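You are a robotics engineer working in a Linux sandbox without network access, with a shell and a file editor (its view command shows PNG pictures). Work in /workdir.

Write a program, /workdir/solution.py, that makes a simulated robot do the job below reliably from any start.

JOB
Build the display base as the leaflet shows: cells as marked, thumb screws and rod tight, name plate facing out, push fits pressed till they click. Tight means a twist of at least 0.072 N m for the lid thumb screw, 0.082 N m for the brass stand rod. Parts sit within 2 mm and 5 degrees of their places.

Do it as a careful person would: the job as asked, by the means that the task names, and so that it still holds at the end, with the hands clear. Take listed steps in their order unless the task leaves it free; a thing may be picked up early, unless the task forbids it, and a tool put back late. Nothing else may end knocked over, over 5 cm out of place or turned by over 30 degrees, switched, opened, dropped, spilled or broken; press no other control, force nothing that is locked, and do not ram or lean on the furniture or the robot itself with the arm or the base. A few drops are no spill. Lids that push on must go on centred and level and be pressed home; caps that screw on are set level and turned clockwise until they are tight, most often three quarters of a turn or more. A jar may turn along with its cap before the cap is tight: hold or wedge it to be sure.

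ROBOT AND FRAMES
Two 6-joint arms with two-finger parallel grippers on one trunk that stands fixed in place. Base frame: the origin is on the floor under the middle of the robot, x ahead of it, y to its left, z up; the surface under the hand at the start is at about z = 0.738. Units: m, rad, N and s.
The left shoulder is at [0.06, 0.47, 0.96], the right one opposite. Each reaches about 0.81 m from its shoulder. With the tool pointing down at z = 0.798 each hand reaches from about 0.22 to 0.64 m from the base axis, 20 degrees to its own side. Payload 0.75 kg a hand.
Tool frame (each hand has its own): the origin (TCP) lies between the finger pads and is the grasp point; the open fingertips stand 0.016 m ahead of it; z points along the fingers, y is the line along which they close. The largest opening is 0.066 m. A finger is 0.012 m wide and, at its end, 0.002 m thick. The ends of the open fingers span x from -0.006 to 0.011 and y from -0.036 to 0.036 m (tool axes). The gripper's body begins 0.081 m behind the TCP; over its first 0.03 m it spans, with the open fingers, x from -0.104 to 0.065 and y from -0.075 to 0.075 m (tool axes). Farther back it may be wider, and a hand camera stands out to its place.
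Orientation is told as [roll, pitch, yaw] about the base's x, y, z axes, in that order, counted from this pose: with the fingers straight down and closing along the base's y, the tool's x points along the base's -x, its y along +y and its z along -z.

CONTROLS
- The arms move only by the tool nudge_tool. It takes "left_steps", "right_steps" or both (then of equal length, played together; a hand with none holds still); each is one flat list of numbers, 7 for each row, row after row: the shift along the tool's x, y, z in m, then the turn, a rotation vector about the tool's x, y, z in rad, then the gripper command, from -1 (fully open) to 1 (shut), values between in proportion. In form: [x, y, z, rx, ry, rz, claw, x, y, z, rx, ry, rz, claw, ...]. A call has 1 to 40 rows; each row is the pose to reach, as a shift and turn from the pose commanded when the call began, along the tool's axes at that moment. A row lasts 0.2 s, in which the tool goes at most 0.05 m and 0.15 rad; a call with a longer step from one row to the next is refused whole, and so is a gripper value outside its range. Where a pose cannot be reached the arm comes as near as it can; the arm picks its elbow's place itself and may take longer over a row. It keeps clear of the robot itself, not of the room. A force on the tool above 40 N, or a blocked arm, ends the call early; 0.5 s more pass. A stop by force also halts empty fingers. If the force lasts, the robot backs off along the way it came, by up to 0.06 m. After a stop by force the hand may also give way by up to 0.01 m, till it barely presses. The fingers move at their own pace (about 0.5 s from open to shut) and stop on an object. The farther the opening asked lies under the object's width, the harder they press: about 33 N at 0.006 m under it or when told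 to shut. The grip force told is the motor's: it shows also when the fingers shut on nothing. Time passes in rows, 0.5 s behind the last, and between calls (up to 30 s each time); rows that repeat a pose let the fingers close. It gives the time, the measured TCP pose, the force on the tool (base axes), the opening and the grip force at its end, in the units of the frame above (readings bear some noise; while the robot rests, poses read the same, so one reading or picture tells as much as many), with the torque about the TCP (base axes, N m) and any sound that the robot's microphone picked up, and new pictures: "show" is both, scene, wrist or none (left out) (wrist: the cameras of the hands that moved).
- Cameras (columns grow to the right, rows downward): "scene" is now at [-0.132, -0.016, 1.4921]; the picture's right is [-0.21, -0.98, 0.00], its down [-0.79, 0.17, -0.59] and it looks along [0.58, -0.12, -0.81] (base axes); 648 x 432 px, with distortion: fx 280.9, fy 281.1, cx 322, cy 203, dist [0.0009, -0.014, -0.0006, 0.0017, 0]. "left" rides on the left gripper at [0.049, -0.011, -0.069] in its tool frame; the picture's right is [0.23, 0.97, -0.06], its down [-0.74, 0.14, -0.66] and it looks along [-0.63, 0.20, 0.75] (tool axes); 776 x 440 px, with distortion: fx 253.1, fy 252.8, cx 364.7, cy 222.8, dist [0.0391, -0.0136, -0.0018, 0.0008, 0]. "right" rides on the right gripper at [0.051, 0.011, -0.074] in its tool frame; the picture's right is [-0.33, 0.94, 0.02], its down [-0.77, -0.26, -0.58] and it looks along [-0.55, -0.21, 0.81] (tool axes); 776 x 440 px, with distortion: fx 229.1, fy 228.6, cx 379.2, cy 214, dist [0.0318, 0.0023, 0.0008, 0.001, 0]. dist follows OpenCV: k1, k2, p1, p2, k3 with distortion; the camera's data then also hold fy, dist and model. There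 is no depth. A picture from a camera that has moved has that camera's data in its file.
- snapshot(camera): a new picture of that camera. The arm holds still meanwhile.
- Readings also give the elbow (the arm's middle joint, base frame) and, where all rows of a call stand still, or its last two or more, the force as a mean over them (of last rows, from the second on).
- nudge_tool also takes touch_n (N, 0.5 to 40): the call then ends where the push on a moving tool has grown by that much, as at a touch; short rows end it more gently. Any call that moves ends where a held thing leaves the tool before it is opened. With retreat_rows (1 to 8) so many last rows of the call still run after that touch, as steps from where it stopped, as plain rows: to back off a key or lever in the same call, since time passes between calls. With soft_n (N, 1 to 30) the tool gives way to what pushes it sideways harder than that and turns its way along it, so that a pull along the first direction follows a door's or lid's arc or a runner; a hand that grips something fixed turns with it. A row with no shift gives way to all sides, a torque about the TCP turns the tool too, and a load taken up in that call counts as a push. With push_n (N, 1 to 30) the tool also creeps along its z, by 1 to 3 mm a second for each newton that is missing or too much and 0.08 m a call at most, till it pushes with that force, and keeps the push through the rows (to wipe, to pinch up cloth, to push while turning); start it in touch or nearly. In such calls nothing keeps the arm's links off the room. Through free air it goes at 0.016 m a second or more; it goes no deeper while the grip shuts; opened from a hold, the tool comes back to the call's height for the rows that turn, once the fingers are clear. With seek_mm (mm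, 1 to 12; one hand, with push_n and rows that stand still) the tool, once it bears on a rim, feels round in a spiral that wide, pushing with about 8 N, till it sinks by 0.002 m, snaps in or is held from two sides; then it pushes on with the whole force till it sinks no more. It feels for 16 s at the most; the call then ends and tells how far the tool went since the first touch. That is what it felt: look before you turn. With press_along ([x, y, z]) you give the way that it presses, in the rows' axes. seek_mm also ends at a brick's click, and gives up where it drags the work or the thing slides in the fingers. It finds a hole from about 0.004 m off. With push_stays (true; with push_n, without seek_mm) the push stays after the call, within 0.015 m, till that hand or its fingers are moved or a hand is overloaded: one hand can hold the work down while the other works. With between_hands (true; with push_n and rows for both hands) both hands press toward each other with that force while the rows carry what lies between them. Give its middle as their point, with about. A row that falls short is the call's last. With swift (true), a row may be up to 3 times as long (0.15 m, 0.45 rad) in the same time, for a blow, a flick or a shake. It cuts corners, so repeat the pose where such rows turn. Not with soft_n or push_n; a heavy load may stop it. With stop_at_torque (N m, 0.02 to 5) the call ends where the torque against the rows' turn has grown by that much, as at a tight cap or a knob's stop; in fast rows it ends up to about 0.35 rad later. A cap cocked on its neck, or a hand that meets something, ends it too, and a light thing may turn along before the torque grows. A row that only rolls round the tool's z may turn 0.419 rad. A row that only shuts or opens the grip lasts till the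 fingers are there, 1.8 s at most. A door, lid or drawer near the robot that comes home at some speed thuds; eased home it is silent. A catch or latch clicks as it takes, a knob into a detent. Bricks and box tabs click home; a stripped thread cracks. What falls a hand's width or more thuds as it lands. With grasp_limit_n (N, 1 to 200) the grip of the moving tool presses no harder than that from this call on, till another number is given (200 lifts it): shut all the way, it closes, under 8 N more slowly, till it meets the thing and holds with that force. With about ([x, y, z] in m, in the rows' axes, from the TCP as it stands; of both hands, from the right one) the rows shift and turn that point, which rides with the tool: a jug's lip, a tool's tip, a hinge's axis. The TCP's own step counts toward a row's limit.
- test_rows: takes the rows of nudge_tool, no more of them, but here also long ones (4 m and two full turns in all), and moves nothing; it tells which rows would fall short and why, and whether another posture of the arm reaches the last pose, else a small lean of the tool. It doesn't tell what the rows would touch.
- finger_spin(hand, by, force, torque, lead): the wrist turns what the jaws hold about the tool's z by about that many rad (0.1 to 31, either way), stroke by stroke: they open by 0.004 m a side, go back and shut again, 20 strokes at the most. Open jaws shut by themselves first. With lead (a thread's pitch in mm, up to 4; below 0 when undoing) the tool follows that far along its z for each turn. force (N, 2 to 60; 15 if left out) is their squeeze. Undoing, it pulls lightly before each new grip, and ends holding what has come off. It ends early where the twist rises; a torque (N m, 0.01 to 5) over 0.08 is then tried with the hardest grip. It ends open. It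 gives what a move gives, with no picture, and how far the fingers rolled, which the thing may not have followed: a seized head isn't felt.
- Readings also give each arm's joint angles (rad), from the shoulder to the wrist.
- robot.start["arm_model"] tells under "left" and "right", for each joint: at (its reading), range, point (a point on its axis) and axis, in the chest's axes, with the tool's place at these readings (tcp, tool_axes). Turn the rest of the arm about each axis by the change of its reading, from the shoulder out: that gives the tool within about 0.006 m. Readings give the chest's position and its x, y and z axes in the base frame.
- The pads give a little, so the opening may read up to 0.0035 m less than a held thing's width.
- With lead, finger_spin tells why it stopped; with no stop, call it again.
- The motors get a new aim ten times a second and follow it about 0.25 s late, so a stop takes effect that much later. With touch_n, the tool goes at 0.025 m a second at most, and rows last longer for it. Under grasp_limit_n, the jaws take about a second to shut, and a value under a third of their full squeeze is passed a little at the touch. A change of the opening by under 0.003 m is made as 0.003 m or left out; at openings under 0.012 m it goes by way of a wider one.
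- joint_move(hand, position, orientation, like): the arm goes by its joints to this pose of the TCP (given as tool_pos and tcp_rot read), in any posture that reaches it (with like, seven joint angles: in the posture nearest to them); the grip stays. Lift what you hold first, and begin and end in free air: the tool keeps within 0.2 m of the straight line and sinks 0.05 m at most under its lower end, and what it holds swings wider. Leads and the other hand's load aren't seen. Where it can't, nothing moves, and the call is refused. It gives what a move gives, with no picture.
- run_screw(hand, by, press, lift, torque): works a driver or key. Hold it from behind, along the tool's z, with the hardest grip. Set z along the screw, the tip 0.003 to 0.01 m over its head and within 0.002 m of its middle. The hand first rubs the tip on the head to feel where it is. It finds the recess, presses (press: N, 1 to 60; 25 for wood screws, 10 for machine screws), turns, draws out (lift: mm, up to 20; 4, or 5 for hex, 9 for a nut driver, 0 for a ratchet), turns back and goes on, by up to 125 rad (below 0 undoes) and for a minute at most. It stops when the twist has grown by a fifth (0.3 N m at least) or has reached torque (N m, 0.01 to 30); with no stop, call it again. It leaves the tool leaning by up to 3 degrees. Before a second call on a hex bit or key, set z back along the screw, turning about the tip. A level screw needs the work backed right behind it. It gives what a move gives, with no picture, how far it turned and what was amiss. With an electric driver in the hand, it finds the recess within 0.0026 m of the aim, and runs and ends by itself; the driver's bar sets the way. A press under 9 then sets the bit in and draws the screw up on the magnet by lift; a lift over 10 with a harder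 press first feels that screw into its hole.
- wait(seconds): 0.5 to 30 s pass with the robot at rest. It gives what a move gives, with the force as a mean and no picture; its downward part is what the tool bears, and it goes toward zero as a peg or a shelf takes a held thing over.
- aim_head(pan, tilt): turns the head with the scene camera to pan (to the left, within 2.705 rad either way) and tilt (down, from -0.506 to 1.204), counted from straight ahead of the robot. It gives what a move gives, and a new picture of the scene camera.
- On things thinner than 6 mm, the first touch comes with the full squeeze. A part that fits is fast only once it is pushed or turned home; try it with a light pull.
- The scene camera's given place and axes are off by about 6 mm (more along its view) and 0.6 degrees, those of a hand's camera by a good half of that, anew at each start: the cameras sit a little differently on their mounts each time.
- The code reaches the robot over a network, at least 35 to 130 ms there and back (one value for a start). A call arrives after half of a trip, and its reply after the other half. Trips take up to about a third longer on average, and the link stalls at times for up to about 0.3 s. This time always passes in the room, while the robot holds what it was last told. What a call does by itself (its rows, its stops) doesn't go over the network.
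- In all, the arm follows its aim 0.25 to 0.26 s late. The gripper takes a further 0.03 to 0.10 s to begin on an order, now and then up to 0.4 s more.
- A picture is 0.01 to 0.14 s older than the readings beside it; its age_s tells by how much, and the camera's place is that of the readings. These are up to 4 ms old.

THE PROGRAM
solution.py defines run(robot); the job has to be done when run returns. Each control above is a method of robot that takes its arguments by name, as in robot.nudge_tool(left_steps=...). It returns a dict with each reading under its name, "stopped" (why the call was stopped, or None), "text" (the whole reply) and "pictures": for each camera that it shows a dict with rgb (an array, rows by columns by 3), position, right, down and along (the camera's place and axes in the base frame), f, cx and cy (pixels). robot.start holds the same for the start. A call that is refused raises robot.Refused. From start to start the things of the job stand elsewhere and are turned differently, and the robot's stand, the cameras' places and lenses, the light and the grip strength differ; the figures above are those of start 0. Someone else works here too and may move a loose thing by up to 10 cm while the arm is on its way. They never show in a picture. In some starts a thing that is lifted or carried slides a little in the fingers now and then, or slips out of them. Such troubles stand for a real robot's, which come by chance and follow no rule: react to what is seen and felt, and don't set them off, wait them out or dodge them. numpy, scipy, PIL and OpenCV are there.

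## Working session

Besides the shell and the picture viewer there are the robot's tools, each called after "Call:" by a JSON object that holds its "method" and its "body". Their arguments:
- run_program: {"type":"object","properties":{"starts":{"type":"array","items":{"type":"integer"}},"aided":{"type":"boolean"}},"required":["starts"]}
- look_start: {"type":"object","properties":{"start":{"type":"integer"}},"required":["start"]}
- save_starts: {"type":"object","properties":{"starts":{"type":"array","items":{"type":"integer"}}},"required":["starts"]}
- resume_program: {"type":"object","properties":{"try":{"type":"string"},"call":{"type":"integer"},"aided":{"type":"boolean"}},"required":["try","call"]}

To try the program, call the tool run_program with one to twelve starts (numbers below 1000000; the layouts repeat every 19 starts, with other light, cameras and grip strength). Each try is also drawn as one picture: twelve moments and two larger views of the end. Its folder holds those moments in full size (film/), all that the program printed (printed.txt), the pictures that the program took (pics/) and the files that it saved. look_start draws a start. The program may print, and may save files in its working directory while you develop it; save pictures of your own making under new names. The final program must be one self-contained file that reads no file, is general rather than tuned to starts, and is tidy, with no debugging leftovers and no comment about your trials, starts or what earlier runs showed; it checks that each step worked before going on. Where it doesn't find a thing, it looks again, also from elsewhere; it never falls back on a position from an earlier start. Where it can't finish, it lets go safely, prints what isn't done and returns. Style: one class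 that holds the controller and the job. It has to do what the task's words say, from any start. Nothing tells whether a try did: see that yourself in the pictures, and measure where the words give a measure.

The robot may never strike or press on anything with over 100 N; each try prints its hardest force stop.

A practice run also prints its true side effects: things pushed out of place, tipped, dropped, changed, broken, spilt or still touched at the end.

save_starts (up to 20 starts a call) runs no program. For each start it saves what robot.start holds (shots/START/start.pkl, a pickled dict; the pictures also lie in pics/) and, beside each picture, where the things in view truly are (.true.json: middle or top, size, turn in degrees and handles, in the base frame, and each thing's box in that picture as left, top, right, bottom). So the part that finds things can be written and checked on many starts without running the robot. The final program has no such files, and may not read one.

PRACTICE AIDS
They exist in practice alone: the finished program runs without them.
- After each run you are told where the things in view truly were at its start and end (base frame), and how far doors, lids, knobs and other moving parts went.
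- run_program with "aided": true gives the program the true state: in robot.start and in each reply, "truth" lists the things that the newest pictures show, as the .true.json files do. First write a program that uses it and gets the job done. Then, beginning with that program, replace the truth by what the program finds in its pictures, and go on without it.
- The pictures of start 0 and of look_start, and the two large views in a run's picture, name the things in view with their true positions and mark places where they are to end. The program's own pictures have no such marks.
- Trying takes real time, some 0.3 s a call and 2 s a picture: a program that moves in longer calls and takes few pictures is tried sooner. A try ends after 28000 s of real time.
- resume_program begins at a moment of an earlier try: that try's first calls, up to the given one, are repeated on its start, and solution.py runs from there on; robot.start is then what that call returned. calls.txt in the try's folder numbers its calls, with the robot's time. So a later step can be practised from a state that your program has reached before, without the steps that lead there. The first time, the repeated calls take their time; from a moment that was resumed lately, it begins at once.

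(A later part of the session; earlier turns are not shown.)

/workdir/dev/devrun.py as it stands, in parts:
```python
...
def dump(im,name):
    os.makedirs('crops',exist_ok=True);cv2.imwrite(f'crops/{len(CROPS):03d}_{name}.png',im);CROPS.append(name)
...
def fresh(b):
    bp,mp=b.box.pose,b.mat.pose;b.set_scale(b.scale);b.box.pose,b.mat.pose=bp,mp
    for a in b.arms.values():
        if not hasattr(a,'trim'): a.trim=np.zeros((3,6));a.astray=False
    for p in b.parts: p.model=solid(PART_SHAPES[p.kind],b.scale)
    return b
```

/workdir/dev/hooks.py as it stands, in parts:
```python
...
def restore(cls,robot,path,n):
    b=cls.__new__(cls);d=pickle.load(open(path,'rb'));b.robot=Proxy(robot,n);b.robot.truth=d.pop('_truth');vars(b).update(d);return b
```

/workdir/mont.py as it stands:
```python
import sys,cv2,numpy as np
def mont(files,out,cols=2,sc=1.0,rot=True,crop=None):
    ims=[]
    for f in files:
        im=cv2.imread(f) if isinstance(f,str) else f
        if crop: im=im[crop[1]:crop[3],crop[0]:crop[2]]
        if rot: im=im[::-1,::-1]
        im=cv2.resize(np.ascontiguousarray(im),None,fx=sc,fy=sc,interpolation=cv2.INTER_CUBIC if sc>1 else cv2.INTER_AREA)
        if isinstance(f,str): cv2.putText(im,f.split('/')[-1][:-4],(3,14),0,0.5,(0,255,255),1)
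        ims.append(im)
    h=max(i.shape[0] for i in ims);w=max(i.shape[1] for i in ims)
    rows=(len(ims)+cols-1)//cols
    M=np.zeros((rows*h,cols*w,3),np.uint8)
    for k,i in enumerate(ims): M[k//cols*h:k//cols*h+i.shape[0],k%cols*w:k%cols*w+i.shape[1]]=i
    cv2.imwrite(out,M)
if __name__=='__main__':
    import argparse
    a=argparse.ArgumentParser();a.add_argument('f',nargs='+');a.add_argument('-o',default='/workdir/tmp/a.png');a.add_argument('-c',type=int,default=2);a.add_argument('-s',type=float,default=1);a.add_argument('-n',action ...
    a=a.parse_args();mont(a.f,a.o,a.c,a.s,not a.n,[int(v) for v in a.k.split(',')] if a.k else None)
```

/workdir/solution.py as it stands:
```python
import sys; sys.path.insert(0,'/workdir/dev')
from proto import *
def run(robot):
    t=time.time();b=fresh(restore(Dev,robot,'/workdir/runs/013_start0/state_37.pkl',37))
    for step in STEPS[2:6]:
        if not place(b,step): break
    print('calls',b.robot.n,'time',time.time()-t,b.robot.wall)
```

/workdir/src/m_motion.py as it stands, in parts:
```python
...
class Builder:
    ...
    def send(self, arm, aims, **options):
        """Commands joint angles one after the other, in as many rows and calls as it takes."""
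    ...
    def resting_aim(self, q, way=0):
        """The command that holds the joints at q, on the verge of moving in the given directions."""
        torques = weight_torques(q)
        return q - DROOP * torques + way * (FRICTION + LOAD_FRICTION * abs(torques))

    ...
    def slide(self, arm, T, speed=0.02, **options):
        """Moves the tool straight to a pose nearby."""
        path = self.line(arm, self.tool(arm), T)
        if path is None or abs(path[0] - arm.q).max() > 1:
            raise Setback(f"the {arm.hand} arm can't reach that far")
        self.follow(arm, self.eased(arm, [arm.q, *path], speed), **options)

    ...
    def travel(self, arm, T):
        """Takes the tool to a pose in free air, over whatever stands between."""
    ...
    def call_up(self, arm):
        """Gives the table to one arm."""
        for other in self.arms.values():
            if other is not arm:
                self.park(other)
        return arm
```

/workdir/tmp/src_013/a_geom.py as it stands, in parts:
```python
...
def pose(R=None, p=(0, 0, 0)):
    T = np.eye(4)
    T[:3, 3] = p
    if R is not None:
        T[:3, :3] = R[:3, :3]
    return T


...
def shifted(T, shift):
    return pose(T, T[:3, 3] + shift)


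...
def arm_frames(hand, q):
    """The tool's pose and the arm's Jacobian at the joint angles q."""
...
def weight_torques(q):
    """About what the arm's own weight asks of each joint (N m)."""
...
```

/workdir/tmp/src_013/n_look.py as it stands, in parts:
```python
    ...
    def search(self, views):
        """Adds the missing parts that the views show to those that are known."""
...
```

```bash
cd /workdir && cut -c1-150 runs/014_start0/log.txt | sed 's/  */ /g'; python mont.py runs/014_start0/crops/0{03,05,06,08,11,12,13,14}*.png -c 4 -n
```

```text
===== cell right cost 1.28 True [ 0. 0. 10.75] 0.003 tilt [32, 30] 4s
 [38] follow l 31 to [-657.88 -213.78 282.67] miss [-1.03 -0.23 -0.33 -0.19 0.24 0.02] F [3.6 1.2 1.5]
 [39] follow r 29 to [-149.26 -26.83 63.79] miss [-1.26 1.76 2.38 0.45 0.4 -0.09] F [-1.1 -1.4 2.1]
 [40] observe 0.88 381 [-0.57 -0.01 -0.13 0.09 0.01 -0.06]
 [40] refit cell 0.97 [ 0.09 -0.04 0.04 0.07 0.39 0.19] at [-168.24 -25.1 7.48] crop 0 0.0s
 [41] follow r 6 to [-146.71 -28.81 30.34] miss [ 1.12 -0.24 -0.98 0.05 -0.09 -0.32] F [1.3 1. 2.3]
 [42] follow r 1 to [-147.95 -29.72 30.62] miss [-0.18 -1.07 -0.39 -0.09 -0.08 0.34] F [ 2.3 3.1 -1. ]
 [43] follow r 1 to [-147.64 -29.54 30.43] miss [ 0.16 -0.88 -0.22 -0.3 -0.02 -0.01] F [-1.8 -2.7 0.2]
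 [44] follow r 4 to [-148.52 -28.26 15.6 ] miss [-0.69 0.32 -0.72 -0.07 0.02 0.16] F [-5.9 -6.6 3.7]
 [45] follow r 1 to [-148.68 -28.66 17.09] miss [-0.8 -0.15 1.92 -0.11 0.02 -0. ] F [-4.3 -5.3 0.2]
 [46] follow r 1 to [-148.23 -27.8 16.91] miss [-0.31 0.7 0.25 0.17 0.11 0.13] F [ 1.8 2.8 -1.2]
 [47] refit cell 0.88 [ 0.01 -0.2 -0.27 0.23 1.37 -0.35] at [-168.23 -25.29 7.21] crop 1 0.1s
 [49] follow r 7 to [-148.09 -28.75 60.36] miss [ 0.09 -0.45 -1.54 -0.3 -0.21 0.28] F [ 4. 4.1 -4.2]
 [50] refit cell held 0.96 [ 0.05 -0.01 0.01 0.03 1.39 -0.06] at [-168.12 -25.59 50.6 ] crop 2 0.0s
width 12.200000000000001 13.677461578439404
 [51] follow r 12 to [-21.13 27.15 68.65] miss [ 0.19 -0.19 -0.01 -0.09 0.08 -0.05] F [-0.1 -0.5 1.8]
 [52] observe 0.93 518 [-0.14 0.06 -0.37 -0.09 -0.13 -0. ]
 [52] refit cell held 0.97 [-0.02 -0.09 0.12 -0.3 -0.32 0.58] at [-40.79 27.13 56.87] crop 3 0.1s
 [53] follow r 6 to [-21.31 27.36 42.64] miss [-0.08 -0.3 -0.03 -0.07 -0.19 -0.13] F [0.8 1.2 1.9]
 [54] observe 0.92 561 [0.19 0.3 0.23 0. 0.19 0.02]
 [54] refit cell held 0.85 [ 0.11 0.11 -0.08 -0.08 0.57 0.15] at [-40.7 27.49 31.64] crop 4 0.0s
 >> [54] above [ 0.08 0.14 13.08 -0.07 0.57 -0.28] w 12.2 F [ 0.8 1.2 1.9 -0.09 0.1 0.04]
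== saved state at call 54
 [55] follow r 5 to [-21.55 28.38 35.54] miss [-0.28 0.77 0.8 0.37 0.13 0.2 ] F [-7.9 -5.9 3.7]
 >> [55] probe [-0.3 0.77 5.64 0.37 0.13 0.2 ] w 12.2 F [-7.9 -5.9 3.7 -0.06 0.09 0.07]
 [56] follow r 3 to [-21.73 28.69 34.83] miss [-0.45 1.08 3.24 0.21 0.24 0.28] F [-9.5 -8.4 6.3]
 >> [56] probe [-0.5 1.03 4.96 0.21 0.24 0.28] w 12.2 F [-9.5 -8.4 6.3 0. 0.01 0.12]
 >> [57] 8 [-0.05 0.1 3.14 0.11 0.23 0.21] w 12.2 F [4.6 2.6 6.7 0.03 0.11 0.1 ]
 [58] refit cell held 0.84 [ 0.29 0.29 -1. 0.07 0.5 -0.14] at [-40.64 27.75 22.73] crop 5 0.0s
 >> [58] pressed [0.15 0.39 4.17 0.1 0.73 0.36] w 12.2 F [4.6 2.6 6.7 0.03 0.11 0.1 ]
== saved state at call 58
 [61] follow r 6 to [-22.58 29.52 71.53] miss [-0.79 1.63 2.71 0.53 0.3 0.24] F [ 4. 2.6 -3.1]
 [63] observe 0.94 784 [ 0.03 -0.35 0.09 0.03 -0.06 -0.06]
 [63] refit cell 0.94 [ 0.14 -0.2 0.38 0. -0.14 0.21] at [-40.99 27.63 23.87] crop 6 0.0s
 final [-0.21 0.27 5.31 0.11 0.47 0.69] [('battery cell', [0.412, 0.286, 0.753], [0.745, 0.762], 133.0, 11), ('battery cell', [0.491, 0.169, 0.7
 [64] follow r 6 to [-35.16 27.77 65.45] miss [ 0.74 0.17 -0.22 0.16 -0.03 -0.28] F [-8.4 -6.6 0.5]
 [65] follow r 4 to [-37.19 29.71 52.18] miss [-1.29 2.11 0.51 0.59 0.27 -0.04] F [-8.6 -7.3 1.5]
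 [66] follow r 2 to [-36.37 27.07 51.22] miss [-0.47 -0.53 -0.45 -0.11 0.11 -0.02] F [10.1 8.4 -3.2]
 [67] follow r 1 to [-36.08 28.54 53.55] miss [-0.17 0.96 2.5 0.28 -0.01 0.12] F [-5.8 -4.4 -0.3]
 [68] follow r 6 to [-35.26 28.31 45.83] miss [ 0.64 0.71 2.16 0.22 0.07 -0.02] F [-4.8 -3.3 5.8]
 poke 0.25 [ 0.64 0.71 0.16 0.22 0.07 -0.02]
 poke 10 [ 0.74 -0.7 -1.96 0.01 -0.06 -0.11] [ 6.8 5.6 6.5 -0.04 0.07 0.06] 0.0051
 [70] TEXT heard: snap
 poke 17 [ 1.39 -1.64 -4.56 0.13 -0.17 -0.1 ] [ 7.7 6.7 12.1 0. -0.01 0.02] 0.0054
 [72] follow r 6 to [-35.44 26.88 76.28] miss [-0.57 0.39 0.35 0.19 0.21 0.16] F [ 2. 2.1 -3.5]
 [74] observe 0.92 766 [ 0.15 0.47 -0.14 0.01 -0.09 0.09]
 [74] refit cell 0.91 [-0.93 -0.07 -1.22 -0.02 1.5 -1.21] at [-41.93 27.56 22.65] crop 7 0.0s
 final [-1.14 0.21 4.1 0.11 1.97 -0.52] [('battery cell', [0.412, 0.286, 0.753], [0.745, 0.762], 133.0, 11), ('battery cell', [0.491, 0.169, 0.7
== saved state at call 74
===== board left cost 0.73 False [ 4.88 -15.63 6.84] 0.0035 tilt [1, 0] 0s
 [75] follow r 27 to [ 510.78 -284.2 283.37] miss [-0.26 -0.38 0.36 0.18 -0.02 0.05] F [ 2.9 -1.8 0.7]
 [76] follow l 20 to [-288.81 -63.72 71.93] miss [ 0.02 -0.71 -0.27 -0.27 0.06 0. ] F [-5.1 3.8 1.5]
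 [77] observe 0.89 233 [-0.61 -0.37 -1.61 0.04 0.05 -0.1 ]
 [77] refit board 0.89 [-0.48 0.31 -0.66 0.33 0.37 0.09] at [-304.62 -71.97 22.71] crop 8 0.1s
 [78] follow l 6 to [-289. -62.49 41.61] miss [ 0.31 0.2 0.11 -0.31 0.02 0.05] F [ 0.3 -0.7 2.1]
 [79] follow l 4 to [-290.54 -63.91 25.82] miss [-1.24 -1.22 -0.67 -0.28 0.4 -0.02] F [ 1. -0.4 2.2]
 [80] follow l 1 to [-288.72 -63.14 25.19] miss [ 0.57 -0.44 -0.61 0.02 -0.2 -0.1 ] F [ 0.7 -0.3 -1.7]
 [81] follow l 1 to [-289.82 -62.57 25.21] miss [-0.52 0.18 0.02 0.02 0.14 0.36] F [ 0.5 -1.3 -0.8]
 [82] refit board 0.83 [ 0.01 0.19 0.04 -0.06 0.1 -0.08] at [-304.61 -71.78 22.75] crop 9 0.1s
 [84] follow l 7 to [-289.89 -63.85 69.88] miss [ 0.55 -0.66 -0.3 0.01 -0.01 0.07] F [ 0.8 0.9 -4.4]
 [85] refit board held 0.86 [ 0.26 -0.02 0.08 0.15 -0.27 0.4 ] at [-305.12 -72.92 67.44] crop 10 0.1s
width 16.5 17.389915435444387
 [86] follow l 13 to [ -87.48 -126.47 48.11] miss [ 0.54 -1.45 -0.1 -0.02 -0.06 -0.06] F [-0.1 1.3 0.7]
 [87] follow l 8 to [ -88.79 -125.39 17.15] miss [-0.76 -0.36 -1.05 0.13 0.01 -0.02] F [ 1.4 -1.4 1.9]
 [89] follow l 7 to [ -88.6 -125.34 57.64] miss [-0.57 -0.32 -0.56 0.01 0.11 -0.17] F [ 0.1 0. -3.4]
===== board right cost 0.06 True [ 4.88 -15.63 6.84] 0.0035 tilt [0, 0] 39s
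 [90] follow l 26 to [-657.41 -213.19 283.03] miss [-0.56 0.36 0.03 0.06 -0.06 -0.09] F [4.2 0.7 0.8]
 [91] follow r 27 to [ -94.55 -123.08 62.57] miss [-0.45 1.69 -0.42 0.11 0.01 -0.06] F [-3.9 -7.3 0.8]
 [92] observe 0.83 464 [ 0.05 -0.08 0.21 0.04 0.07 0. ]
 [92] refit board 0.90 [ 0.46 -0.05 0.86 -0.12 0.21 0.23] at [-105.45 -119.9 14.97] crop 11 0.1s
 [93] follow r 6 to [ -93.82 -124.48 34.57] miss [-0.23 0.29 0.76 0.07 0.06 -0.23] F [0.1 0.9 1.4]
 [94] follow r 4 to [ -92.93 -125.03 18.03] miss [ 0.66 -0.26 -0.77 -0.15 -0.2 0.17] F [-0.9 -1.5 3.2]
 [95] follow r 1 to [ -94.29 -124.24 18.28] miss [-0.69 0.5 0.24 0.22 0.23 -0.12] F [ 2.6 5.1 -1.2]
 [96] follow r 1 to [ -94.41 -124.63 18.27] miss [-0.82 0.14 -0. -0.01 0.19 -0.01] F [ 2.8 5.1 -1.4]
 [97] refit board 0.70 [-0.65 0.08 1.03 0.17 -0.89 -0.13] at [-106.1 -119.82 16. ] crop 12 0.1s
 [99] follow r 7 to [ -93.59 -125.02 62.89] miss [ 0.73 -0.28 -0.39 0.04 -0.12 0.12] F [ 0.5 2.2 -3.1]
 [100] refit board held 0.89 [-0.61 0.21 0.64 1.03 -0.5 0.36] at [-106.02 -119.91 60.03] crop 13 0.1s
width 16.5 17.389915435444387
 [101] follow r 14 to [ 43.77 -13.73 67.55] miss [-1.52 -1.34 -0.44 -0.12 0.04 0. ] F [0.5 0.6 2. ]
 [102] observe 0.87 654 [ 0.22 -0.29 -0.16 0.01 -0.01 -0.07]
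 [102] refit board held 0.88 [ 0.01 -0.04 0.02 -0.17 -0.01 -0.12] at [38.82 -1.63 64.54] crop 14 0.1s
 [103] follow r 6 to [ 45.17 -13.56 40.47] miss [-0.04 -1.17 -1.56 -0.27 0.07 0.05] F [-0.5 -0.8 1.4]
 [104] observe 0.93 546 [-0.17 0.08 -0.22 0.06 -0.02 0.08]
 [104] refit board held 0.81 [-0.1 -0.12 -0.03 -0.13 0.3 0.31] at [39.93 -1.03 37.38] crop 15 0.1s
 [105] follow r 1 to [ 44.58 -11.98 41.88] miss [-0.61 0.43 1.62 -0.02 0.06 0.22] F [-4.4 -3.3 -0.3]
 [106] follow r 1 to [ 45. -11.52 41.88] miss [-0.16 0.85 0.02 0.35 -0.05 0.05] F [ 2. 2.9 -1.3]
 [107] follow r 1 to [ 44.99 -11.71 41.88] miss [-0.14 0.68 0. 0.14 0.03 -0.06] F [ 2.9 1.9 -1.4]
 [108] follow r 1 to [ 44.78 -11.8 41.88] miss [-0.35 0.58 0.01 0.19 0.04 -0.06] F [ 3.1 2.4 -0.8]
 >> [108] above [-0.35 0.65 9.77 -0.1 -0.03 -0.06] w 16.5 F [ 3.1 2.4 -0.8 0.05 -0.12 -0.01]
== saved state at call 108
 [109] follow r 5 to [ 45.25 -12.33 34.38] miss [ 0.1 0.15 0.44 0.13 -0.13 0.11] F [0.6 0.7 2.2]
 >> [109] probe [ 0.11 0.19 2.32 0.13 -0.13 0.11] w 16.5 F [ 0.6 0.7 2.2 -0.03 0.14 -0.02]
 [110] follow r 3 to [ 45.57 -12.14 32.89] miss [ 0.42 0.34 2.49 0.13 -0.02 0.11] F [-1.9 -2.3 4.2]
 >> [110] probe [ 0.4 0.37 0.83 0.13 -0.02 0.11] w 16.5 F [-1.9 -2.3 4.2 -0.13 0.14 -0.03]
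 >> [111] 8 [ 0.49 0.29 0.75 0.19 -0.02 0.11] w 16.5 F [-1.9 -0.6 5.9 0.04 -0.17 -0.03]
 >> [112] 14 [ 0.49 0.19 0.45 0.19 -0.02 0.11] w 16.5 F [ 2.9 2.6 13.4 -0.07 -0.01 0. ]
 >> [113] 20 [ 0.3 0.01 -0.15 0.18 -0.02 -0. ] w 16.5 F [-1.7 -1.4 17.3 0.16 -0.25 -0.05]
 [114] TEXT heard: snap
 >> [114] 26 [ 0.39 0.13 -0.42 0.3 -0.01 0.05] w 16.5 F [ 4.4 3.6 23.6 -0.39 0.36 -0.03]
 [115] refit board held 0.89 [-0.13 -0. 0.25 -0.21 -0.07 -0.23] at [40.43 0.19 28.64] crop 16 0.1s
 >> [115] pressed [ 0.33 0.29 -0.67 0.37 0.19 0.29] w 16.5 F [ 4.4 3.6 23.6 -0.39 0.36 -0.03]
== saved state at call 115
 [118] follow r 6 to [ 45.72 -11.91 67.63] miss [0.07 0.34 1.03 0.11 0.12 0. ] F [ 1.5 1.5 -3.6]
 [120] observe 0.92 652 [-0.14 0.3 0.06 -0.05 -0.03 0.05]
 [120] refit board 0.76 [-0.5 -0.49 0.36 -0.37 -0.03 0.19] at [40.1 -0.08 29.03] crop 17 0.1s
 final [-0. -0.05 -0.28 0.1 0.18 0.25] [('dimmer board', [0.49, -0.13, 0.776], [0.76, 0.792], -86.0, 0), ('display base board', [0.469, -0.091,
== saved state at call 120
===== flasher left cost 0.97 False [0. 0. 4.88] 0.002 tilt [1, 0] 0s
 [121] follow r 24 to [ 511.61 -283.94 282.45] miss [ 0.57 -0.12 -0.55 0.07 -0.02 0.33] F [ 2.2 -1.2 1.9]
 [122] follow l 21 to [-318.01 -148.19 64.06] miss [-0.87 0.83 -0.26 0.17 0.05 -0.16] F [-3.1 3.8 0.6]
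 [123] observe 0.70 215 [ 1.25 0.06 -0.49 0.05 -0.31 0.01]
 [123] refit flasher 0.25 [ 1.01 -5.33 -0.22 0.24 1.63 2.49] at [-319.56 -152.8 5.19] crop 18 0.0s
 [124] follow l 6 to [-315.89 -154.44 34.2 ] miss [-0.21 -0.2 0.21 0.19 -0.12 0.21] F [ 0.5 -0.3 2.1]
 [125] follow l 4 to [-314.87 -152.84 20.15] miss [ 0.8 1.4 1.16 0.17 -0.11 0.05] F [-1.4 2.3 3. ]
 [126] follow l 1 to [-315.66 -153.69 19.92] miss [-0.03 0.48 -0.22 0.18 0.09 0.06] F [ 0.5 -1.2 -1.9]
 [127] refit flasher 0.27 [ 1.55 -0.5 -0.59 -0.17 2.91 -0.6 ] at [-318.01 -153.3 4.6 ] crop 19 0.1s
 [129] follow l 7 to [-314.96 -154.29 64.12] miss [-0.14 0.18 -0.67 -0.38 0.08 -0.07] F [ 0.1 0.5 -4.6]
 [130] refit flasher held 0.17 [-6.36 -0. -2.65 -0.11 -3.69 0.07] at [-312.06 -155.16 51.42] crop 20 0.0s
width 0.0 13.677461578439404
 [131] follow l 12 to [-107.45 -117.57 48.16] miss [-0.25 0.21 0.32 -0. -0.21 0.22] F [-5.6 9.4 1.4]
 [132] follow l 8 to [-105.27 -117.35 18.62] miss [ 1.92 0.42 0.77 0.19 -0.11 -0.21] F [-3.8 6.3 1.9]
 [134] follow l 7 to [-106.95 -116.98 58.67] miss [ 0.24 0.8 0.83 0.13 -0.08 0.03] F [ 0. -0.5 -4.8]
===== flasher right cost 0.03 True [0. 0. 4.88] 0.0035 tilt [0, 0] 30s
 [135] follow l 26 to [-656.84 -212.61 283.38] miss [ 0.01 0.94 0.38 -0.05 -0.17 0.15] F [3.8 1.3 2.4]
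 [136] follow r 28 to [-104.95 -116.12 63.67] miss [ 0.54 0.37 0.36 0.19 -0. -0.33] F [-4.7 -6.6 0.6]
 [137] observe 0.79 549 [-0.34 0.6 0.33 -0.07 0.06 0.08]
 [137] refit flasher 0.02 [ 0.08 -0.34 -0.01 0.05 0.01 -0.01] at [-102.7 -119.45 5.89] crop 21 0.0s
 [138] follow r 6 to [-104.67 -117.56 33.07] miss [ 0.73 -0.72 -0.24 -0.16 -0.21 0.1 ] F [0.6 0.3 1. ]
 [139] follow r 1 to [-105.43 -116.91 33.09] miss [-0.03 -0.06 0.03 0.03 0.04 0.1 ] F [ 1.1 1.8 -0.4]
 [140] follow r 4 to [-105.43 -117.12 16.6 ] miss [-0.02 -0.28 -1.71 0.15 0.13 -0.13] F [-1.2 -2.5 1.8]
 [141] refit flasher 0.03 [-0.9 3.03 0.46 -0.03 -0.37 0.22] at [-103.6 -116.42 6.35] crop 22 0.1s
 [143] follow r 7 to [-106.42 -116.25 62.44] miss [-0.99 0.87 0.84 0.2 0.21 0. ] F [ 1.7 3.3 -2.6]
 [144] refit flasher held 0.19 [-4.83 0.11 -0.02 0.15 0.35 0.45] at [-109.33 -113.35 52.25] crop 23 0.0s
width 0.0 13.677461578439404
 [145] follow r 14 to [41.73 16.43 66.21] miss [ 0.5 -1.24 -1.66 -0.12 -0.03 -0.07] F [1.5 1.2 1.4]
 [146] observe 0.83 550 [ 0.12 -0.36 -0.33 -0.08 0.05 0.04]
 [146] refit flasher held 0.24 [ 5.66 -0.16 0.76 0.54 -4.2 -1.42] at [43.34 16.11 54.86] crop 24 0.0s
 [146] refit board 0.79 [-0.08 0.12 0.02 -0. 0. 0.1 ] at [40.02 0.04 29.05] crop 25 0.1s
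 [147] follow r 6 to [35.12 18.37 41.87] miss [ 0.46 0.68 -0.74 0.03 0. -0.06] F [-8.3 -7. 0.9]
 [148] observe 0.80 535 [ 0.43 -0.27 0.22 -0.03 0.05 -0.01]
 [148] refit flasher held 0.50 [ 1.1 -0.07 -1.57 0.85 5.08 -1.08] at [38.87 18.11 32.84] crop 26 0.0s
 [148] refit board 0.76 [ 0.02 0.03 0.02 -0.02 0.02 0.08] at [40.04 0.07 29.07] crop 27 0.1s
 [149] follow r 6 to [34.75 17.75 41.27] miss [ 0.27 -0.08 0.02 -0.11 -0.18 -0.08] F [ 9.7 6.8 -3. ]
 [150] follow r 1 to [32.68 18.18 41.41] miss [-1.78 0.33 0.14 0.26 0.48 0.43] F [2.5 2.1 0.3]
 [151] follow r 1 to [34.69 16.85 41.15] miss [ 0.25 -0.96 -0.2 -0.34 -0.05 0.04] F [-1.9 -1.5 -0.7]
 [152] follow r 1 to [34.14 17.68 42.97] miss [-0.3 -0.14 1.83 -0.17 -0.01 0.04] F [-4.7 -4. 0. ]
 >> [152] above [-0.3 -0.18 11.59 -0.16 -0.12 0.04] w 0.0 F [-4.7 -4. 0. 0.14 -0.08 -0.02]
== saved state at call 152
 [153] follow r 6 to [34.83 17.34 38.76] miss [ 0.35 -0.49 5.52 -0.16 -0.12 0.04] F [-7.5 -4.5 12.1]
 >> [153] probe [ 0.38 -0.53 7.39 -0.16 -0.12 0.04] w 0.0 F [-7.5 -4.5 12.1 -0.23 0.13 -0.02]
 >> [154] 8 [ 0.47 -0.62 7.39 -0.11 -0.12 0.03] w 0.0 F [ 4. 2.7 10.3 -0.22 0.12 0.05]
 >> [155] 14 [ 0.57 -0.62 7.49 -0.11 -0.12 0.03] w 0.0 F [ 3.5 2.9 13.1 -0.16 0.14 -0.01]
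 >> [156] 20 [ 0.57 -0.62 7.49 -0.11 -0.12 0.03] w 0.0 F [-3.1 -3.3 18.1 0.06 -0.14 -0.01]
 >> [157] 26 [ 0.64 -0.6 7.5 0.01 -0.01 0.03] w 0.0 F [ 3.1 2.9 24.5 -0.1 0.1 0.01]
 [158] refit flasher held 0.43 [ 0.86 -0.68 -0.29 1.77 0.19 -3.14] at [38.48 17.71 29.61] crop 28 0.0s
 >> [158] pressed [ 1.54 0.23 7.74 1.88 -0.17 3.11] w 0.0 F [ 3.1 2.9 24.5 -0.1 0.1 0.01]
== saved state at call 158
```

View /workdir/tmp/a.png

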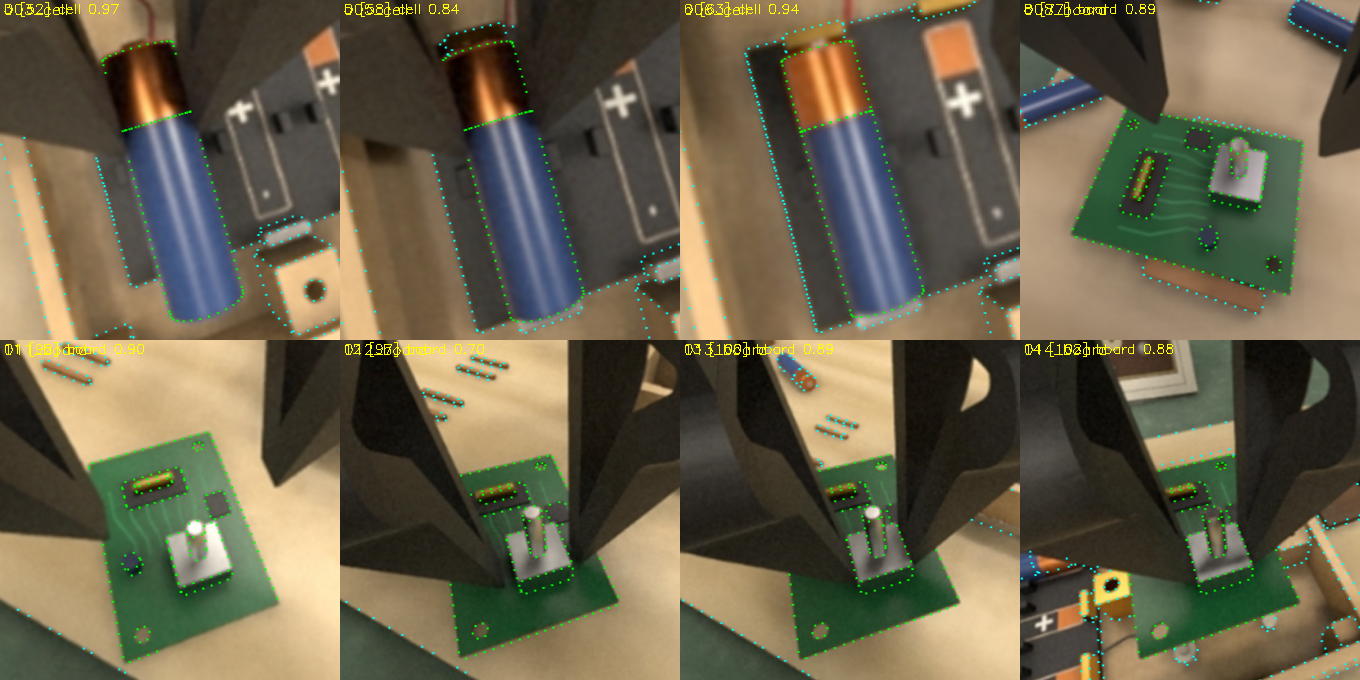

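```bash
cd /workdir && head -3 runs/014_start0/calls.txt | cut -c1-200; tail -2 runs/014_start0/calls.txt | cut -c1-200; cat > tmp/t10.py <<'E'
import sys;sys.path.insert(0,'/workdir/dev')
from off import *
def load(run):
    L=[];f=open(f'/workdir/runs/{run}/servo.pkl','rb')
    while True:
        try: L.append(pickle.load(f))
        except EOFError: return L
if __name__=='__main__':
  np.set_printoptions(precision=1)
  L=load(sys.argv[1])
  for i,(h,q0,path,aim,q,trim,kw) in enumerate(L):
    if len(path)==1 or (i+1<len(L) and len(L[i+1][2])==1):
        print(i,h[0],len(path),'want',(path[-1]-q0)*1e3,'got',(q-q0)*1e3,'lag',(aim-q+DROOP*weight_torques(q))*1e3)
E
python tmp/t10.py 014_start0
```

```text
1 2.4 s joint_move
2 4.8 s joint_move
3 6.0 s aim_head
157 298.4 s nudge_tool
158 298.5 s snapshot
2 r 6 want [ -2.9  49.6  13.6  34.2 -47.3 -46.3] got [ -2.7  45.4  25.2  32.5 -56.1 -43. ] lag [-2.9 21.6 -4.5  4.3  7.4 -6.8]
3 r 1 want [  0.    0.    0.    7.2  -3.9 -10.8] got [  0.6   0.7  -0.6   9.    0.1 -16. ] lag [-0.6 -0.7  0.6  1.8 -0.4 -0.2]
4 r 1 want [ 0.   0.   0.  -4.5 -4.3  7.1] got [-0.1 -0.2  0.8 -1.9 -0.8  7.9] lag [ 0.1  0.2 -0.8 -5.6 -3.1  3.2]
5 r 4 want [ -0.7  32.6 -16.9   5.4 -11.7 -10.2] got [ -1.   38.8 -27.    6.3  -6.1 -11.6] lag [-2.5 12.7  4.4  1.6 -7.8 -1. ]
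6 r 1 want [ 0.   0.   0.  -3.9  3.   5.9] got [ 0.7 -0.7 -5.4 -5.6  9.5 10.8] lag [-0.7  0.7  5.5 -2.7 -3.4 -1.4]
7 r 1 want [ 0.   0.   0.  -6.   1.5  3.3] got [-0.6  1.3 -2.7 -4.6  0.7 -1.2] lag [ 0.6 -1.3  2.7 -4.6 -0.5  4.8]
16 r 2 want [-0.4 -1.8  4.1  0.7  8.9  1.5] got [-0.1 -1.6  5.8  3.7  7.5  1. ] lag [ -3.3 -17.4   5.3   0.4   7.4   2.8]
17 r 1 want [ 0.   0.   0.  -3.7 -1.2  0.4] got [ 0.1 -2.2 -4.3 -6.6  1.5 -0.2] lag [-0.1  2.2  4.3  1.2 -0.9  3.2]
23 l 4 want [ -1.3  28.7   9.8   4.3 -42.5  -3.2] got [ -2.   30.   10.3   6.8 -36.1  -5.1] lag [ -2.9  11.3   9.8   2.9 -11.6  -4.7]
24 l 1 want [ 0.   0.   0.  -0.7 -8.7  0. ] got [ -0.6   0.2   2.4  -3.7 -13.9   3.3] lag [ 0.6 -0.2 -2.4  0.  -3.3 -3.2]
25 l 1 want [ 0.   0.   0.   4.6  0.5 -4.8] got [  0.2   0.1  -0.3   7.2   2.1 -12.6] lag [-0.2 -0.1  0.3  0.9  1.1  2.7]
33 r 4 want [  0.1  26.8   3.3   0.5 -28.6  -4.4] got [ -0.3  29.    1.7   0.5 -24.7  -7.6] lag [ 0.4 13.7  9.1  2.8 -6.9 -3.1]
34 r 1 want [ 0.   0.   0.   0.9 -3.5  2.5] got [ 0.3 -1.5  2.1  0.2 -9.7  5.1] lag [-0.3  1.5 -2.1  3.5  0.7  0.9]
35 r 1 want [ 0.   0.   0.   0.   4.4 -2.1] got [-0.1  0.9 -1.8  2.3  2.7 -3. ] lag [ 0.1 -0.9  1.8 -2.3  4.3 -3.1]
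38 r 6 want [ -2.1  42.8   8.6  -3.9 -51.   -0.3] got [ -2.1  44.3  11.3   0.2 -52.   -3. ] lag [-2.6 14.2  4.3 -6.8 -1.7  2.8]
39 r 1 want [ 0.   0.   0.  -4.3 -4.  -1.4] got [ 0.  -0.3 -5.3 -3.   1.4 -5.7] lag [-0.   0.3  5.3 -6.6 -7.5 -0.9]
40 r 1 want [ 0.   0.   0.  -1.5  3.2  4.5] got [ 0.9 -0.5  0.9 -6.  -1.8  6.3] lag [-0.9  0.5 -0.9 -1.6  7.7  1.8]
41 r 1 want [0.  0.  0.  2.1 4.  0.1] got [-0.2  0.7 -1.3  1.2  2.3  1.4] lag [ 0.2 -0.7  1.3  3.   7.6 -1.3]
42 r 1 want [ 0.   0.   0.   1.4  3.2 -1.6] got [ 0.4  0.2 -0.3  0.   0.2  0.4] lag [-0.4 -0.2  0.3  4.1  9.8 -4.4]
49 l 4 want [  0.8  42.4  -0.9   0.5 -37.8   2.9] got [  1.7  41.1  -4.6   2.3 -36.2   1.5] lag [ 1.8 14.1 -4.4 -2.4 -2.4  4.8]
50 l 1 want [ 0.   0.   0.  -4.8  7.1  4.9] got [-0.8  0.9 -0.5  0.8  6.1 -1.4] lag [ 0.8 -0.9  0.5 -7.5  3.7 10.6]
57 r 6 want [  1.8  42.8  22.    0.5 -63.5  -2. ] got [  2.1  42.7  23.1   0.5 -59.9  -3.6] lag [ 2.5 17.9  5.9  3.3 -5.4 -2.1]
58 r 1 want [ 0.   0.   0.  -0.7 -5.   2. ] got [ 0.1 -1.   1.8 -0.8 -6.8  0.4] lag [-0.1  1.  -1.8 -1.2 -2.4  1.1]
63 r 6 want [-26.2 -37.1  76.   83.2 -77.2 -31.1] got [-26.  -35.   71.8  81.6 -71.9 -28.7] lag [ -2.9 -18.9  11.2   4.2  -7.8  -6. ]
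64 r 1 want [ 0.   0.   0.   1.  -1.2 -1.7] got [  0.7  -1.9   3.4   5.9 -10.7 -10.3] lag [-0.7  1.9 -3.4 -1.2  3.4  3.3]
65 r 1 want [ 0.   0.   0.  -6.8  6.3  9.8] got [-0.3  1.1 -1.3 -4.3 12.1  8.3] lag [ 0.3 -1.1  1.3 -5.  -3.   5.1]
66 r 1 want [ 0.   0.   0.  -1.7 -4.8  0.9] got [ 0.1  0.  -6.4 -0.3  4.1  0.4] lag [-0.1 -0.   6.4 -5.6 -9.8  5.2]
```

```bash
cd /workdir && cat > tmp/t11.py <<'E'
import sys;sys.path.insert(0,'/workdir/tmp')
from t10 import *
import re,glob
np.set_printoptions(precision=1)
D=[]
for run in ['013_start0','014_start0']:
    L=load(run);F=[np.array(re.search(r'F \[(.*)\]',l).group(1).split(),float) for l in open(f'/workdir/runs/{run}/log.txt') if ' follow ' in l]
    for i,(x,f) in enumerate(zip(L,F)):
        h,q0,path,aim,q=x[:5];J=arm_frames(h,q)[1];lt=-f@J[:3]/STIFFNESS;lag=aim-q+DROOP*weight_torques(q)
        D.append((run,h,q,aim,lag,lt,q-q0))
        if run[2]=='4' and h=='right' and i<45: print(i,len(path),'got',(q-q0)[1:5]*1e3,'true lag',lt[1:5]*1e3,'disc',(lt-lag)[1:5]*1e3,'aim',aim[1:5]*1e3)
pickle.dump(D,open('/workdir/tmp/D.pkl','wb'))
E
python tmp/t11.py | sed 's/  */ /g'; cat runs/010_start0/solution.py | head -40
```

```text
1 29 got [ 1419.6 -1200.9 423.7 -643.9] true lag [ 4.2 1.3 -0.9 -3.9] disc [-14. 5. -2.7 -6.9] aim [995.3 868.5 427.1 857.2]
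2 6 got [ 45.4 25.2 32.5 -56.1] true lag [ 6.8 5.7 -1.7 10.3] disc [-14.8 10.2 -6. 2.9] aim [1044.2 893. 462. 805.5]
3 1 got [ 0.7 -0.6 9. 0.1] true lag [ 0.2 3.2 -1.1 13.7] disc [ 0.9 2.6 -2.8 14.1] aim [1022.6 897.5 468.5 797.8]
4 1 got [-0.2 0.8 -1.9 -0.8] true lag [ -1.7 -3.7 1.6 -12.1] disc [-2. -2.8 7.2 -9. ] aim [1023.3 896.9 459.3 794.4]
5 4 got [ 38.8 -27. 6.3 -6.1] true lag [ 2.4 -5.3 0.2 -30.8] disc [-10.3 -9.7 -1.4 -23. ] aim [1074.4 875.1 472.7 783.6]
6 1 got [-0.7 -5.4 -5.6 9.5] true lag [ -4.6 -8.2 2.6 -27. ] disc [ -5.3 -13.7 5.4 -23.6] aim [1061.7 870.7 462.8 797.5]
7 1 got [ 1.3 -2.7 -4.6 0.7] true lag [-0.5 2.2 -1. 11. ] disc [ 0.8 -0.4 3.6 11.5] aim [1061. 865.3 456.4 801.1]
8 7 got [-73.5 -6.6 -30.8 80.4] true lag [-7. -0.1 2.2 17.9] disc [16.9 -9.3 6.1 26.5] aim [964.7 865.3 426.8 875.5]
9 12 got [-80.3 104.7 42.7 181.4] true lag [ 3.9 2.1 -0.9 -0.2] disc [-13.5 -2.3 -1.2 2.2] aim [ 926.5 965.4 474.1 1063.5]
10 6 got [ 43.9 4.8 18.5 -40.8] true lag [ 5.2 4.4 -3.4 6.1] disc [-12. -1.6 -9.4 9.9] aim [ 970. 971.9 498.3 1021.4]
11 5 got [16. -8.7 -8.1 -8.3] true lag [ 1.8 -7.5 1.2 -40.7] disc [-16.9 -0. 5.4 -41.5] aim [ 987.5 949.8 480. 1017.7]
12 3 got [ 4.8 -6.5 2.8 4.4] true lag [ 5.8 -7.3 2.1 -50.1] disc [-13.7 -6.2 -0.1 -41.6] aim [ 993.1 949.7 489.2 1012.8]
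13 6 got [-60.1 -12.2 -16.5 56.7] true lag [-4.5 1.3 1.6 19.3] disc [ 9.9 4.4 6.6 13.9] aim [ 900. 936.5 464.3 1083.4]
14 6 got [ 77.2 -164.5 -147.6 104.8] true lag [ -4.8 -11.3 1.9 -47.3] disc [-27.3 6.8 2.9 -59.2] aim [1014.7 754.1 312.8 1196.5]
15 4 got [ 26.6 -6.1 5. -26.9] true lag [ -3.4 -10.8 2.4 -48.8] disc [-21.2 -2.6 -1.3 -54.9] aim [1036.5 757.9 322.4 1163.6]
16 2 got [-1.6 5.8 3.7 7.5] true lag [ 0.7 10.6 -1.5 56.3] disc [18.1 5.4 -1.9 48.9] aim [ 999.8 777.2 322.9 1172.5]
17 1 got [-2.2 -4.3 -6.6 1.5] true lag [ -5.1 -8.8 1.5 -32.7] disc [ -7.3 -13.1 0.4 -31.7] aim [1017.2 771.9 317. 1165.7]
18 6 got [ 7.9 11.1 5.3 -17.5] true lag [ 9.7 1.4 -3.6 -22.5] disc [-14.4 0.7 -5.8 -24.3] aim [1047.1 779.6 323.4 1150.9]
19 6 got [-50.3 -20.7 -7.7 63.9] true lag [-6.6 -1.9 1. 10.2] disc [9.8 7.5 4. 2.6] aim [ 954.6 768.7 310.5 1202.8]
20 27 got [-1405.1 1296.5 -309.4 292.7] true lag [-0.3 4.3 -1.1 15.3] disc [ 3. -1.2 3.3 12.1] aim [-420.9 2080.9 -1.8 1494. ]
31 27 got [ 1301.3 -1085.4 -2.3 -219.3] true lag [ -3. -9.7 1.8 -37.5] disc [-14. -11.8 4. -32.4] aim [ 877.4 992.3 -3.2 1267.8]
32 6 got [ 37.4 26.4 5.3 -64.3] true lag [ 3.5 2.8 -1. 3.5] disc [-12.3 -4.9 -3.9 6.8] aim [ 919.4 1024.4 7.2 1205.3]
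33 4 got [ 29. 1.7 0.5 -24.7] true lag [ 5.3 1.3 0.1 -8.3] disc [-8.3 -7.7 -2.6 -1.4] aim [ 946.3 1027.6 7.6 1177. ]
34 1 got [-1.5 2.1 0.2 -9.7] true lag [ 1.7 6.6 -1.5 25.9] disc [ 0.2 8.7 -5. 25.2] aim [ 932.6 1018.5 8.6 1174.9]
35 1 got [ 0.9 -1.8 2.3 2.7] true lag [ 1.4 6.5 -1.1 26.4] disc [ 2.3 4.7 1.3 22.1] aim [ 931.1 1020.6 5.1 1181.2]
36 7 got [-73.8 -13.3 -2.2 88.3] true lag [-5.2 -1.1 -1.9 9.8] disc [ 9.6 8.3 -3.9 5.4] aim [ 841.6 1000.1 5.9 1265.7]
37 14 got [-73.4 126.2 11.8 -57.4] true lag [ 4.5 3.5 -0.5 3.4] disc [-10.5 -3.5 -1.7 6.4] aim [ 798.8 1142.8 17. 1200.7]
38 6 got [ 44.3 11.3 0.2 -52. ] true lag [ 2.2 0.4 0.7 -4.1] disc [-12. -3.9 7.5 -2.4] aim [ 842.1 1151.6 9.1 1150.1]
39 1 got [-0.3 -5.3 -3. 1.4] true lag [ -4.2 -8.2 -0.2 -25. ] disc [ -4.5 -13.5 6.4 -17.5] aim [ 827.9 1147.3 6.3 1145.8]
40 1 got [-0.5 0.9 -6. -1.8] true lag [-0.5 3.3 -2.5 15.3] disc [-0.9 4.1 -0.9 7.7] aim [ 827.6 1142. 5.4 1159.1]
41 1 got [ 0.7 -1.3 1.2 2.3] true lag [-0.6 3.3 0.7 15.8] disc [ 0.1 2. -2.3 8.2] aim [ 827.1 1142.9 11.1 1161.4]
42 1 got [ 0.2 -0.3 0. 0.2] true lag [ 0.9 4.7 0. 17.8] disc [ 1.1 4.3 -4. 8. ] aim [ 827.8 1141.6 12.2 1163.7]
43 5 got [ 8.5 10.8 -4.1 -21.6] true lag [ 5. 3.9 -0.4 4. ] disc [-10.8 -1.4 -1.2 8.4] aim [ 852.2 1157.4 4.7 1127.9]
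44 3 got [ 1.7 2.1 1.9 -4.9] true lag [ 6.5 0.7 1.4 -13.4] disc [-13.9 -3.4 -3.9 -7. ] aim [ 858.5 1158.3 11.2 1121.1]
import sys; sys.path.insert(0,'/workdir/dev')
from devrun import *
def run(robot):
    t=time.time();b=restore(Dev,robot,'/workdir/runs/007_start0/state_survey.pkl',37)
    a=b.call_up(b.arms['right']);tip=np.array([3.8,0,15.2])*MM;a.claw=1
    def st(n): log(n,'tip',apply(b.tool(a),tip)*1e3,'rot',step_between(T,b.tool(a))[3:]*57,'lead',(a.aim-a.q+DROOP*weight_torques(a.q))*1e3,'F',b.kit[:3,:3].T@b.robot.last.get('right_mean force',a.force),b.robot.last['right_moment'],b.robot.last['stopped'])
    for p,R in (((0,-.115),np.eye(3)),((-.09,-.115),turn([.3,.4,0]))):
        T=pose(R@rz(.5)@POINTING_DOWN,(*p,.0))@pose(p=-tip);b.travel(a,shifted(T,.05*UP));b.slide(a,shifted(T,.005*UP));st('above')
        q=b.joints(a,shifted(T,-.001*UP));J=arm_frames('right',q)[1]
        for F in (5,10,15,20,25,30,35):
            aim=q-DROOP*weight_torques(q)-J[2]*F/STIFFNESS;r=b.send(a,[aim]*3);st(F)
            if r: break
        b.slide(a,shifted(T,.03*UP),learn=False);st('up');b.slide(a,shifted(T,.004*UP));st('above')
        r=b.send(a,[a.aim]*20,push_n=15,press_along=(-forward('right',a.aim)[2,:3]).tolist());st('push');log([l for l in b.robot.last['text'].splitlines() if l[:5] not in ('left_','right','chest','clock','head ')])
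        r=b.send(a,[a.aim]*3);st('after')
        b.send(a,[b.resting_aim(a,b.joints(a,shifted(T,.06*UP)))]*3);st('up');b.jump(a,forward('right',a.aim));st('jump')
        b.slide(a,shifted(T,.015*UP))
        r=b.send(a,[b.resting_aim(a,b.joints(a,shifted(T,-.03*UP)))],touch_n=10);st('touch');log([l for l in b.robot.last['text'].splitlines() if l[:5] not in ('left_','right','chest','clock','head ')])
        b.send(a,[b.resting_aim(a,b.joints(a,shifted(T,.06*UP)))]*3);st('up');b.jump(a,forward('right',a.aim));st('jump')
    print('calls',b.robot.n,'time',time.time()-t,b.robot.wall)
```

```bash
cd /workdir && cat > solution.py <<'E'
import sys; sys.path.insert(0,'/workdir/dev')
from proto import *
def run(robot):
    np.set_printoptions(precision=1)
    t=time.time();b=fresh(restore(Dev,robot,'/workdir/runs/013_start0/state_37.pkl',37))
    a=b.call_up(b.arms['right']);T=pose(rz(.5)@POINTING_DOWN,(.045,-.013,.08));b.travel(a,shifted(T,.03*UP));b.slide(a,T);q0=a.q;E=np.eye(6)*MM
    J=lambda:np.array(b.robot.last['right_joint angles']);j0=J()
    def go(n,aim,k=2): b.send(a,[aim]*k);log(n,'aim',(aim-b.resting_aim(q0))*1e3,'q',(a.q-q0)*1e3,'j',np.round((J()-j0)*1e3).astype(int),'F',a.wrench[:3])
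    for k in range(3): go('hold',a.aim)
    mid=b.resting_aim(q0)
    for k in range(3): go('mid',mid)
    for k in range(6): go('sh',mid+E[1]*10*(-1)**k)
    go('mid',mid);go('mid20',mid,20)
    for x in [*range(2,16,2),*range(12,-12,-2)]: go('j5',mid+E[4]*x)
    for x in [*range(2,20,2),*range(16,-14,-2)]: go('el',mid+E[2]*x)
    print('calls',b.robot.n,'time',time.time()-t,b.robot.wall)
E
```

```text
(no output)
```

Call:
{"method": "resume_program", "body": {"try": "007_start0", "call": 37}}

```text
start 0: the program ran to its end; ended at 169 s after 60 calls; force stops 0; side effects: none; picture: runs/015_start0/film.png
truly, at the start (base frame, m): base lid middle [0.566, -0.283, 0.755], turned 95.0 degrees; name plate middle [0.368, -0.329, 0.758], turned 82.0 degrees; battery cell middle [0.412, 0.286, 0.753], turned 133.0 degrees; battery cell middle [0.491, 0.169, 0.753], turned -112.0 degrees; battery cell middle [0.453, 0.076, 0.754], turned -96.0 degrees; dimmer board middle [0.397, 0.209, 0.77], turned 6.0 degrees; flasher module middle [0.321, 0.22, 0.752], turned -106.0 degrees; lid thumb screw middle [0.426, -0.347, 0.754], turned 75.0 degrees; lid thumb screw middle [0.388, -0.277, 0.754], turned 176.0 degrees; dimmer cap middle [0.36, -0.229, 0.754], turned 39.0 degrees; uplight lamp middle [0.389, -0.205, 0.757], turned 86.0 degrees; uplight lamp middle [0.344, 0.143, 0.757], turned -126.0 degrees; brass stand rod middle [0.516, 0.249, 0.814], turned 124.0 degrees; hull mount middle [0.584, 0.249, 0.76], turned -144.0 degrees; display base box middle [0.488, -0.09, 0.763], turned -86.0 degrees; display base board middle [0.469, -0.091, 0.755], turned -86.0 degrees
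truly, at the end (base frame, m): base lid middle [0.566, -0.283, 0.755], turned 95.0 degrees; name plate middle [0.368, -0.329, 0.758], turned 82.0 degrees; battery cell middle [0.412, 0.286, 0.753], turned 133.0 degrees; battery cell middle [0.491, 0.169, 0.753], turned -112.0 degrees; battery cell middle [0.453, 0.076, 0.754], turned -96.0 degrees; dimmer board middle [0.397, 0.209, 0.77], turned 6.0 degrees; flasher module middle [0.321, 0.22, 0.752], turned -106.0 degrees; lid thumb screw middle [0.426, -0.347, 0.754], turned 75.0 degrees; dimmer cap middle [0.36, -0.229, 0.754], turned 39.0 degrees; uplight lamp middle [0.389, -0.205, 0.757], turned 86.0 degrees; uplight lamp middle [0.344, 0.143, 0.757], turned -126.0 degrees; brass stand rod middle [0.516, 0.249, 0.814], turned 124.0 degrees; hull mount middle [0.584, 0.249, 0.76], turned -144.0 degrees; display base box middle [0.488, -0.09, 0.763], turned -86.0 degrees; display base board middle [0.469, -0.091, 0.755], turned -86.0 degrees; display base leaflet middle [0.773, 0.057, 0.871], turned -90.0 degrees
calls 97 time 56.05815625190735 55.82954502105713
```

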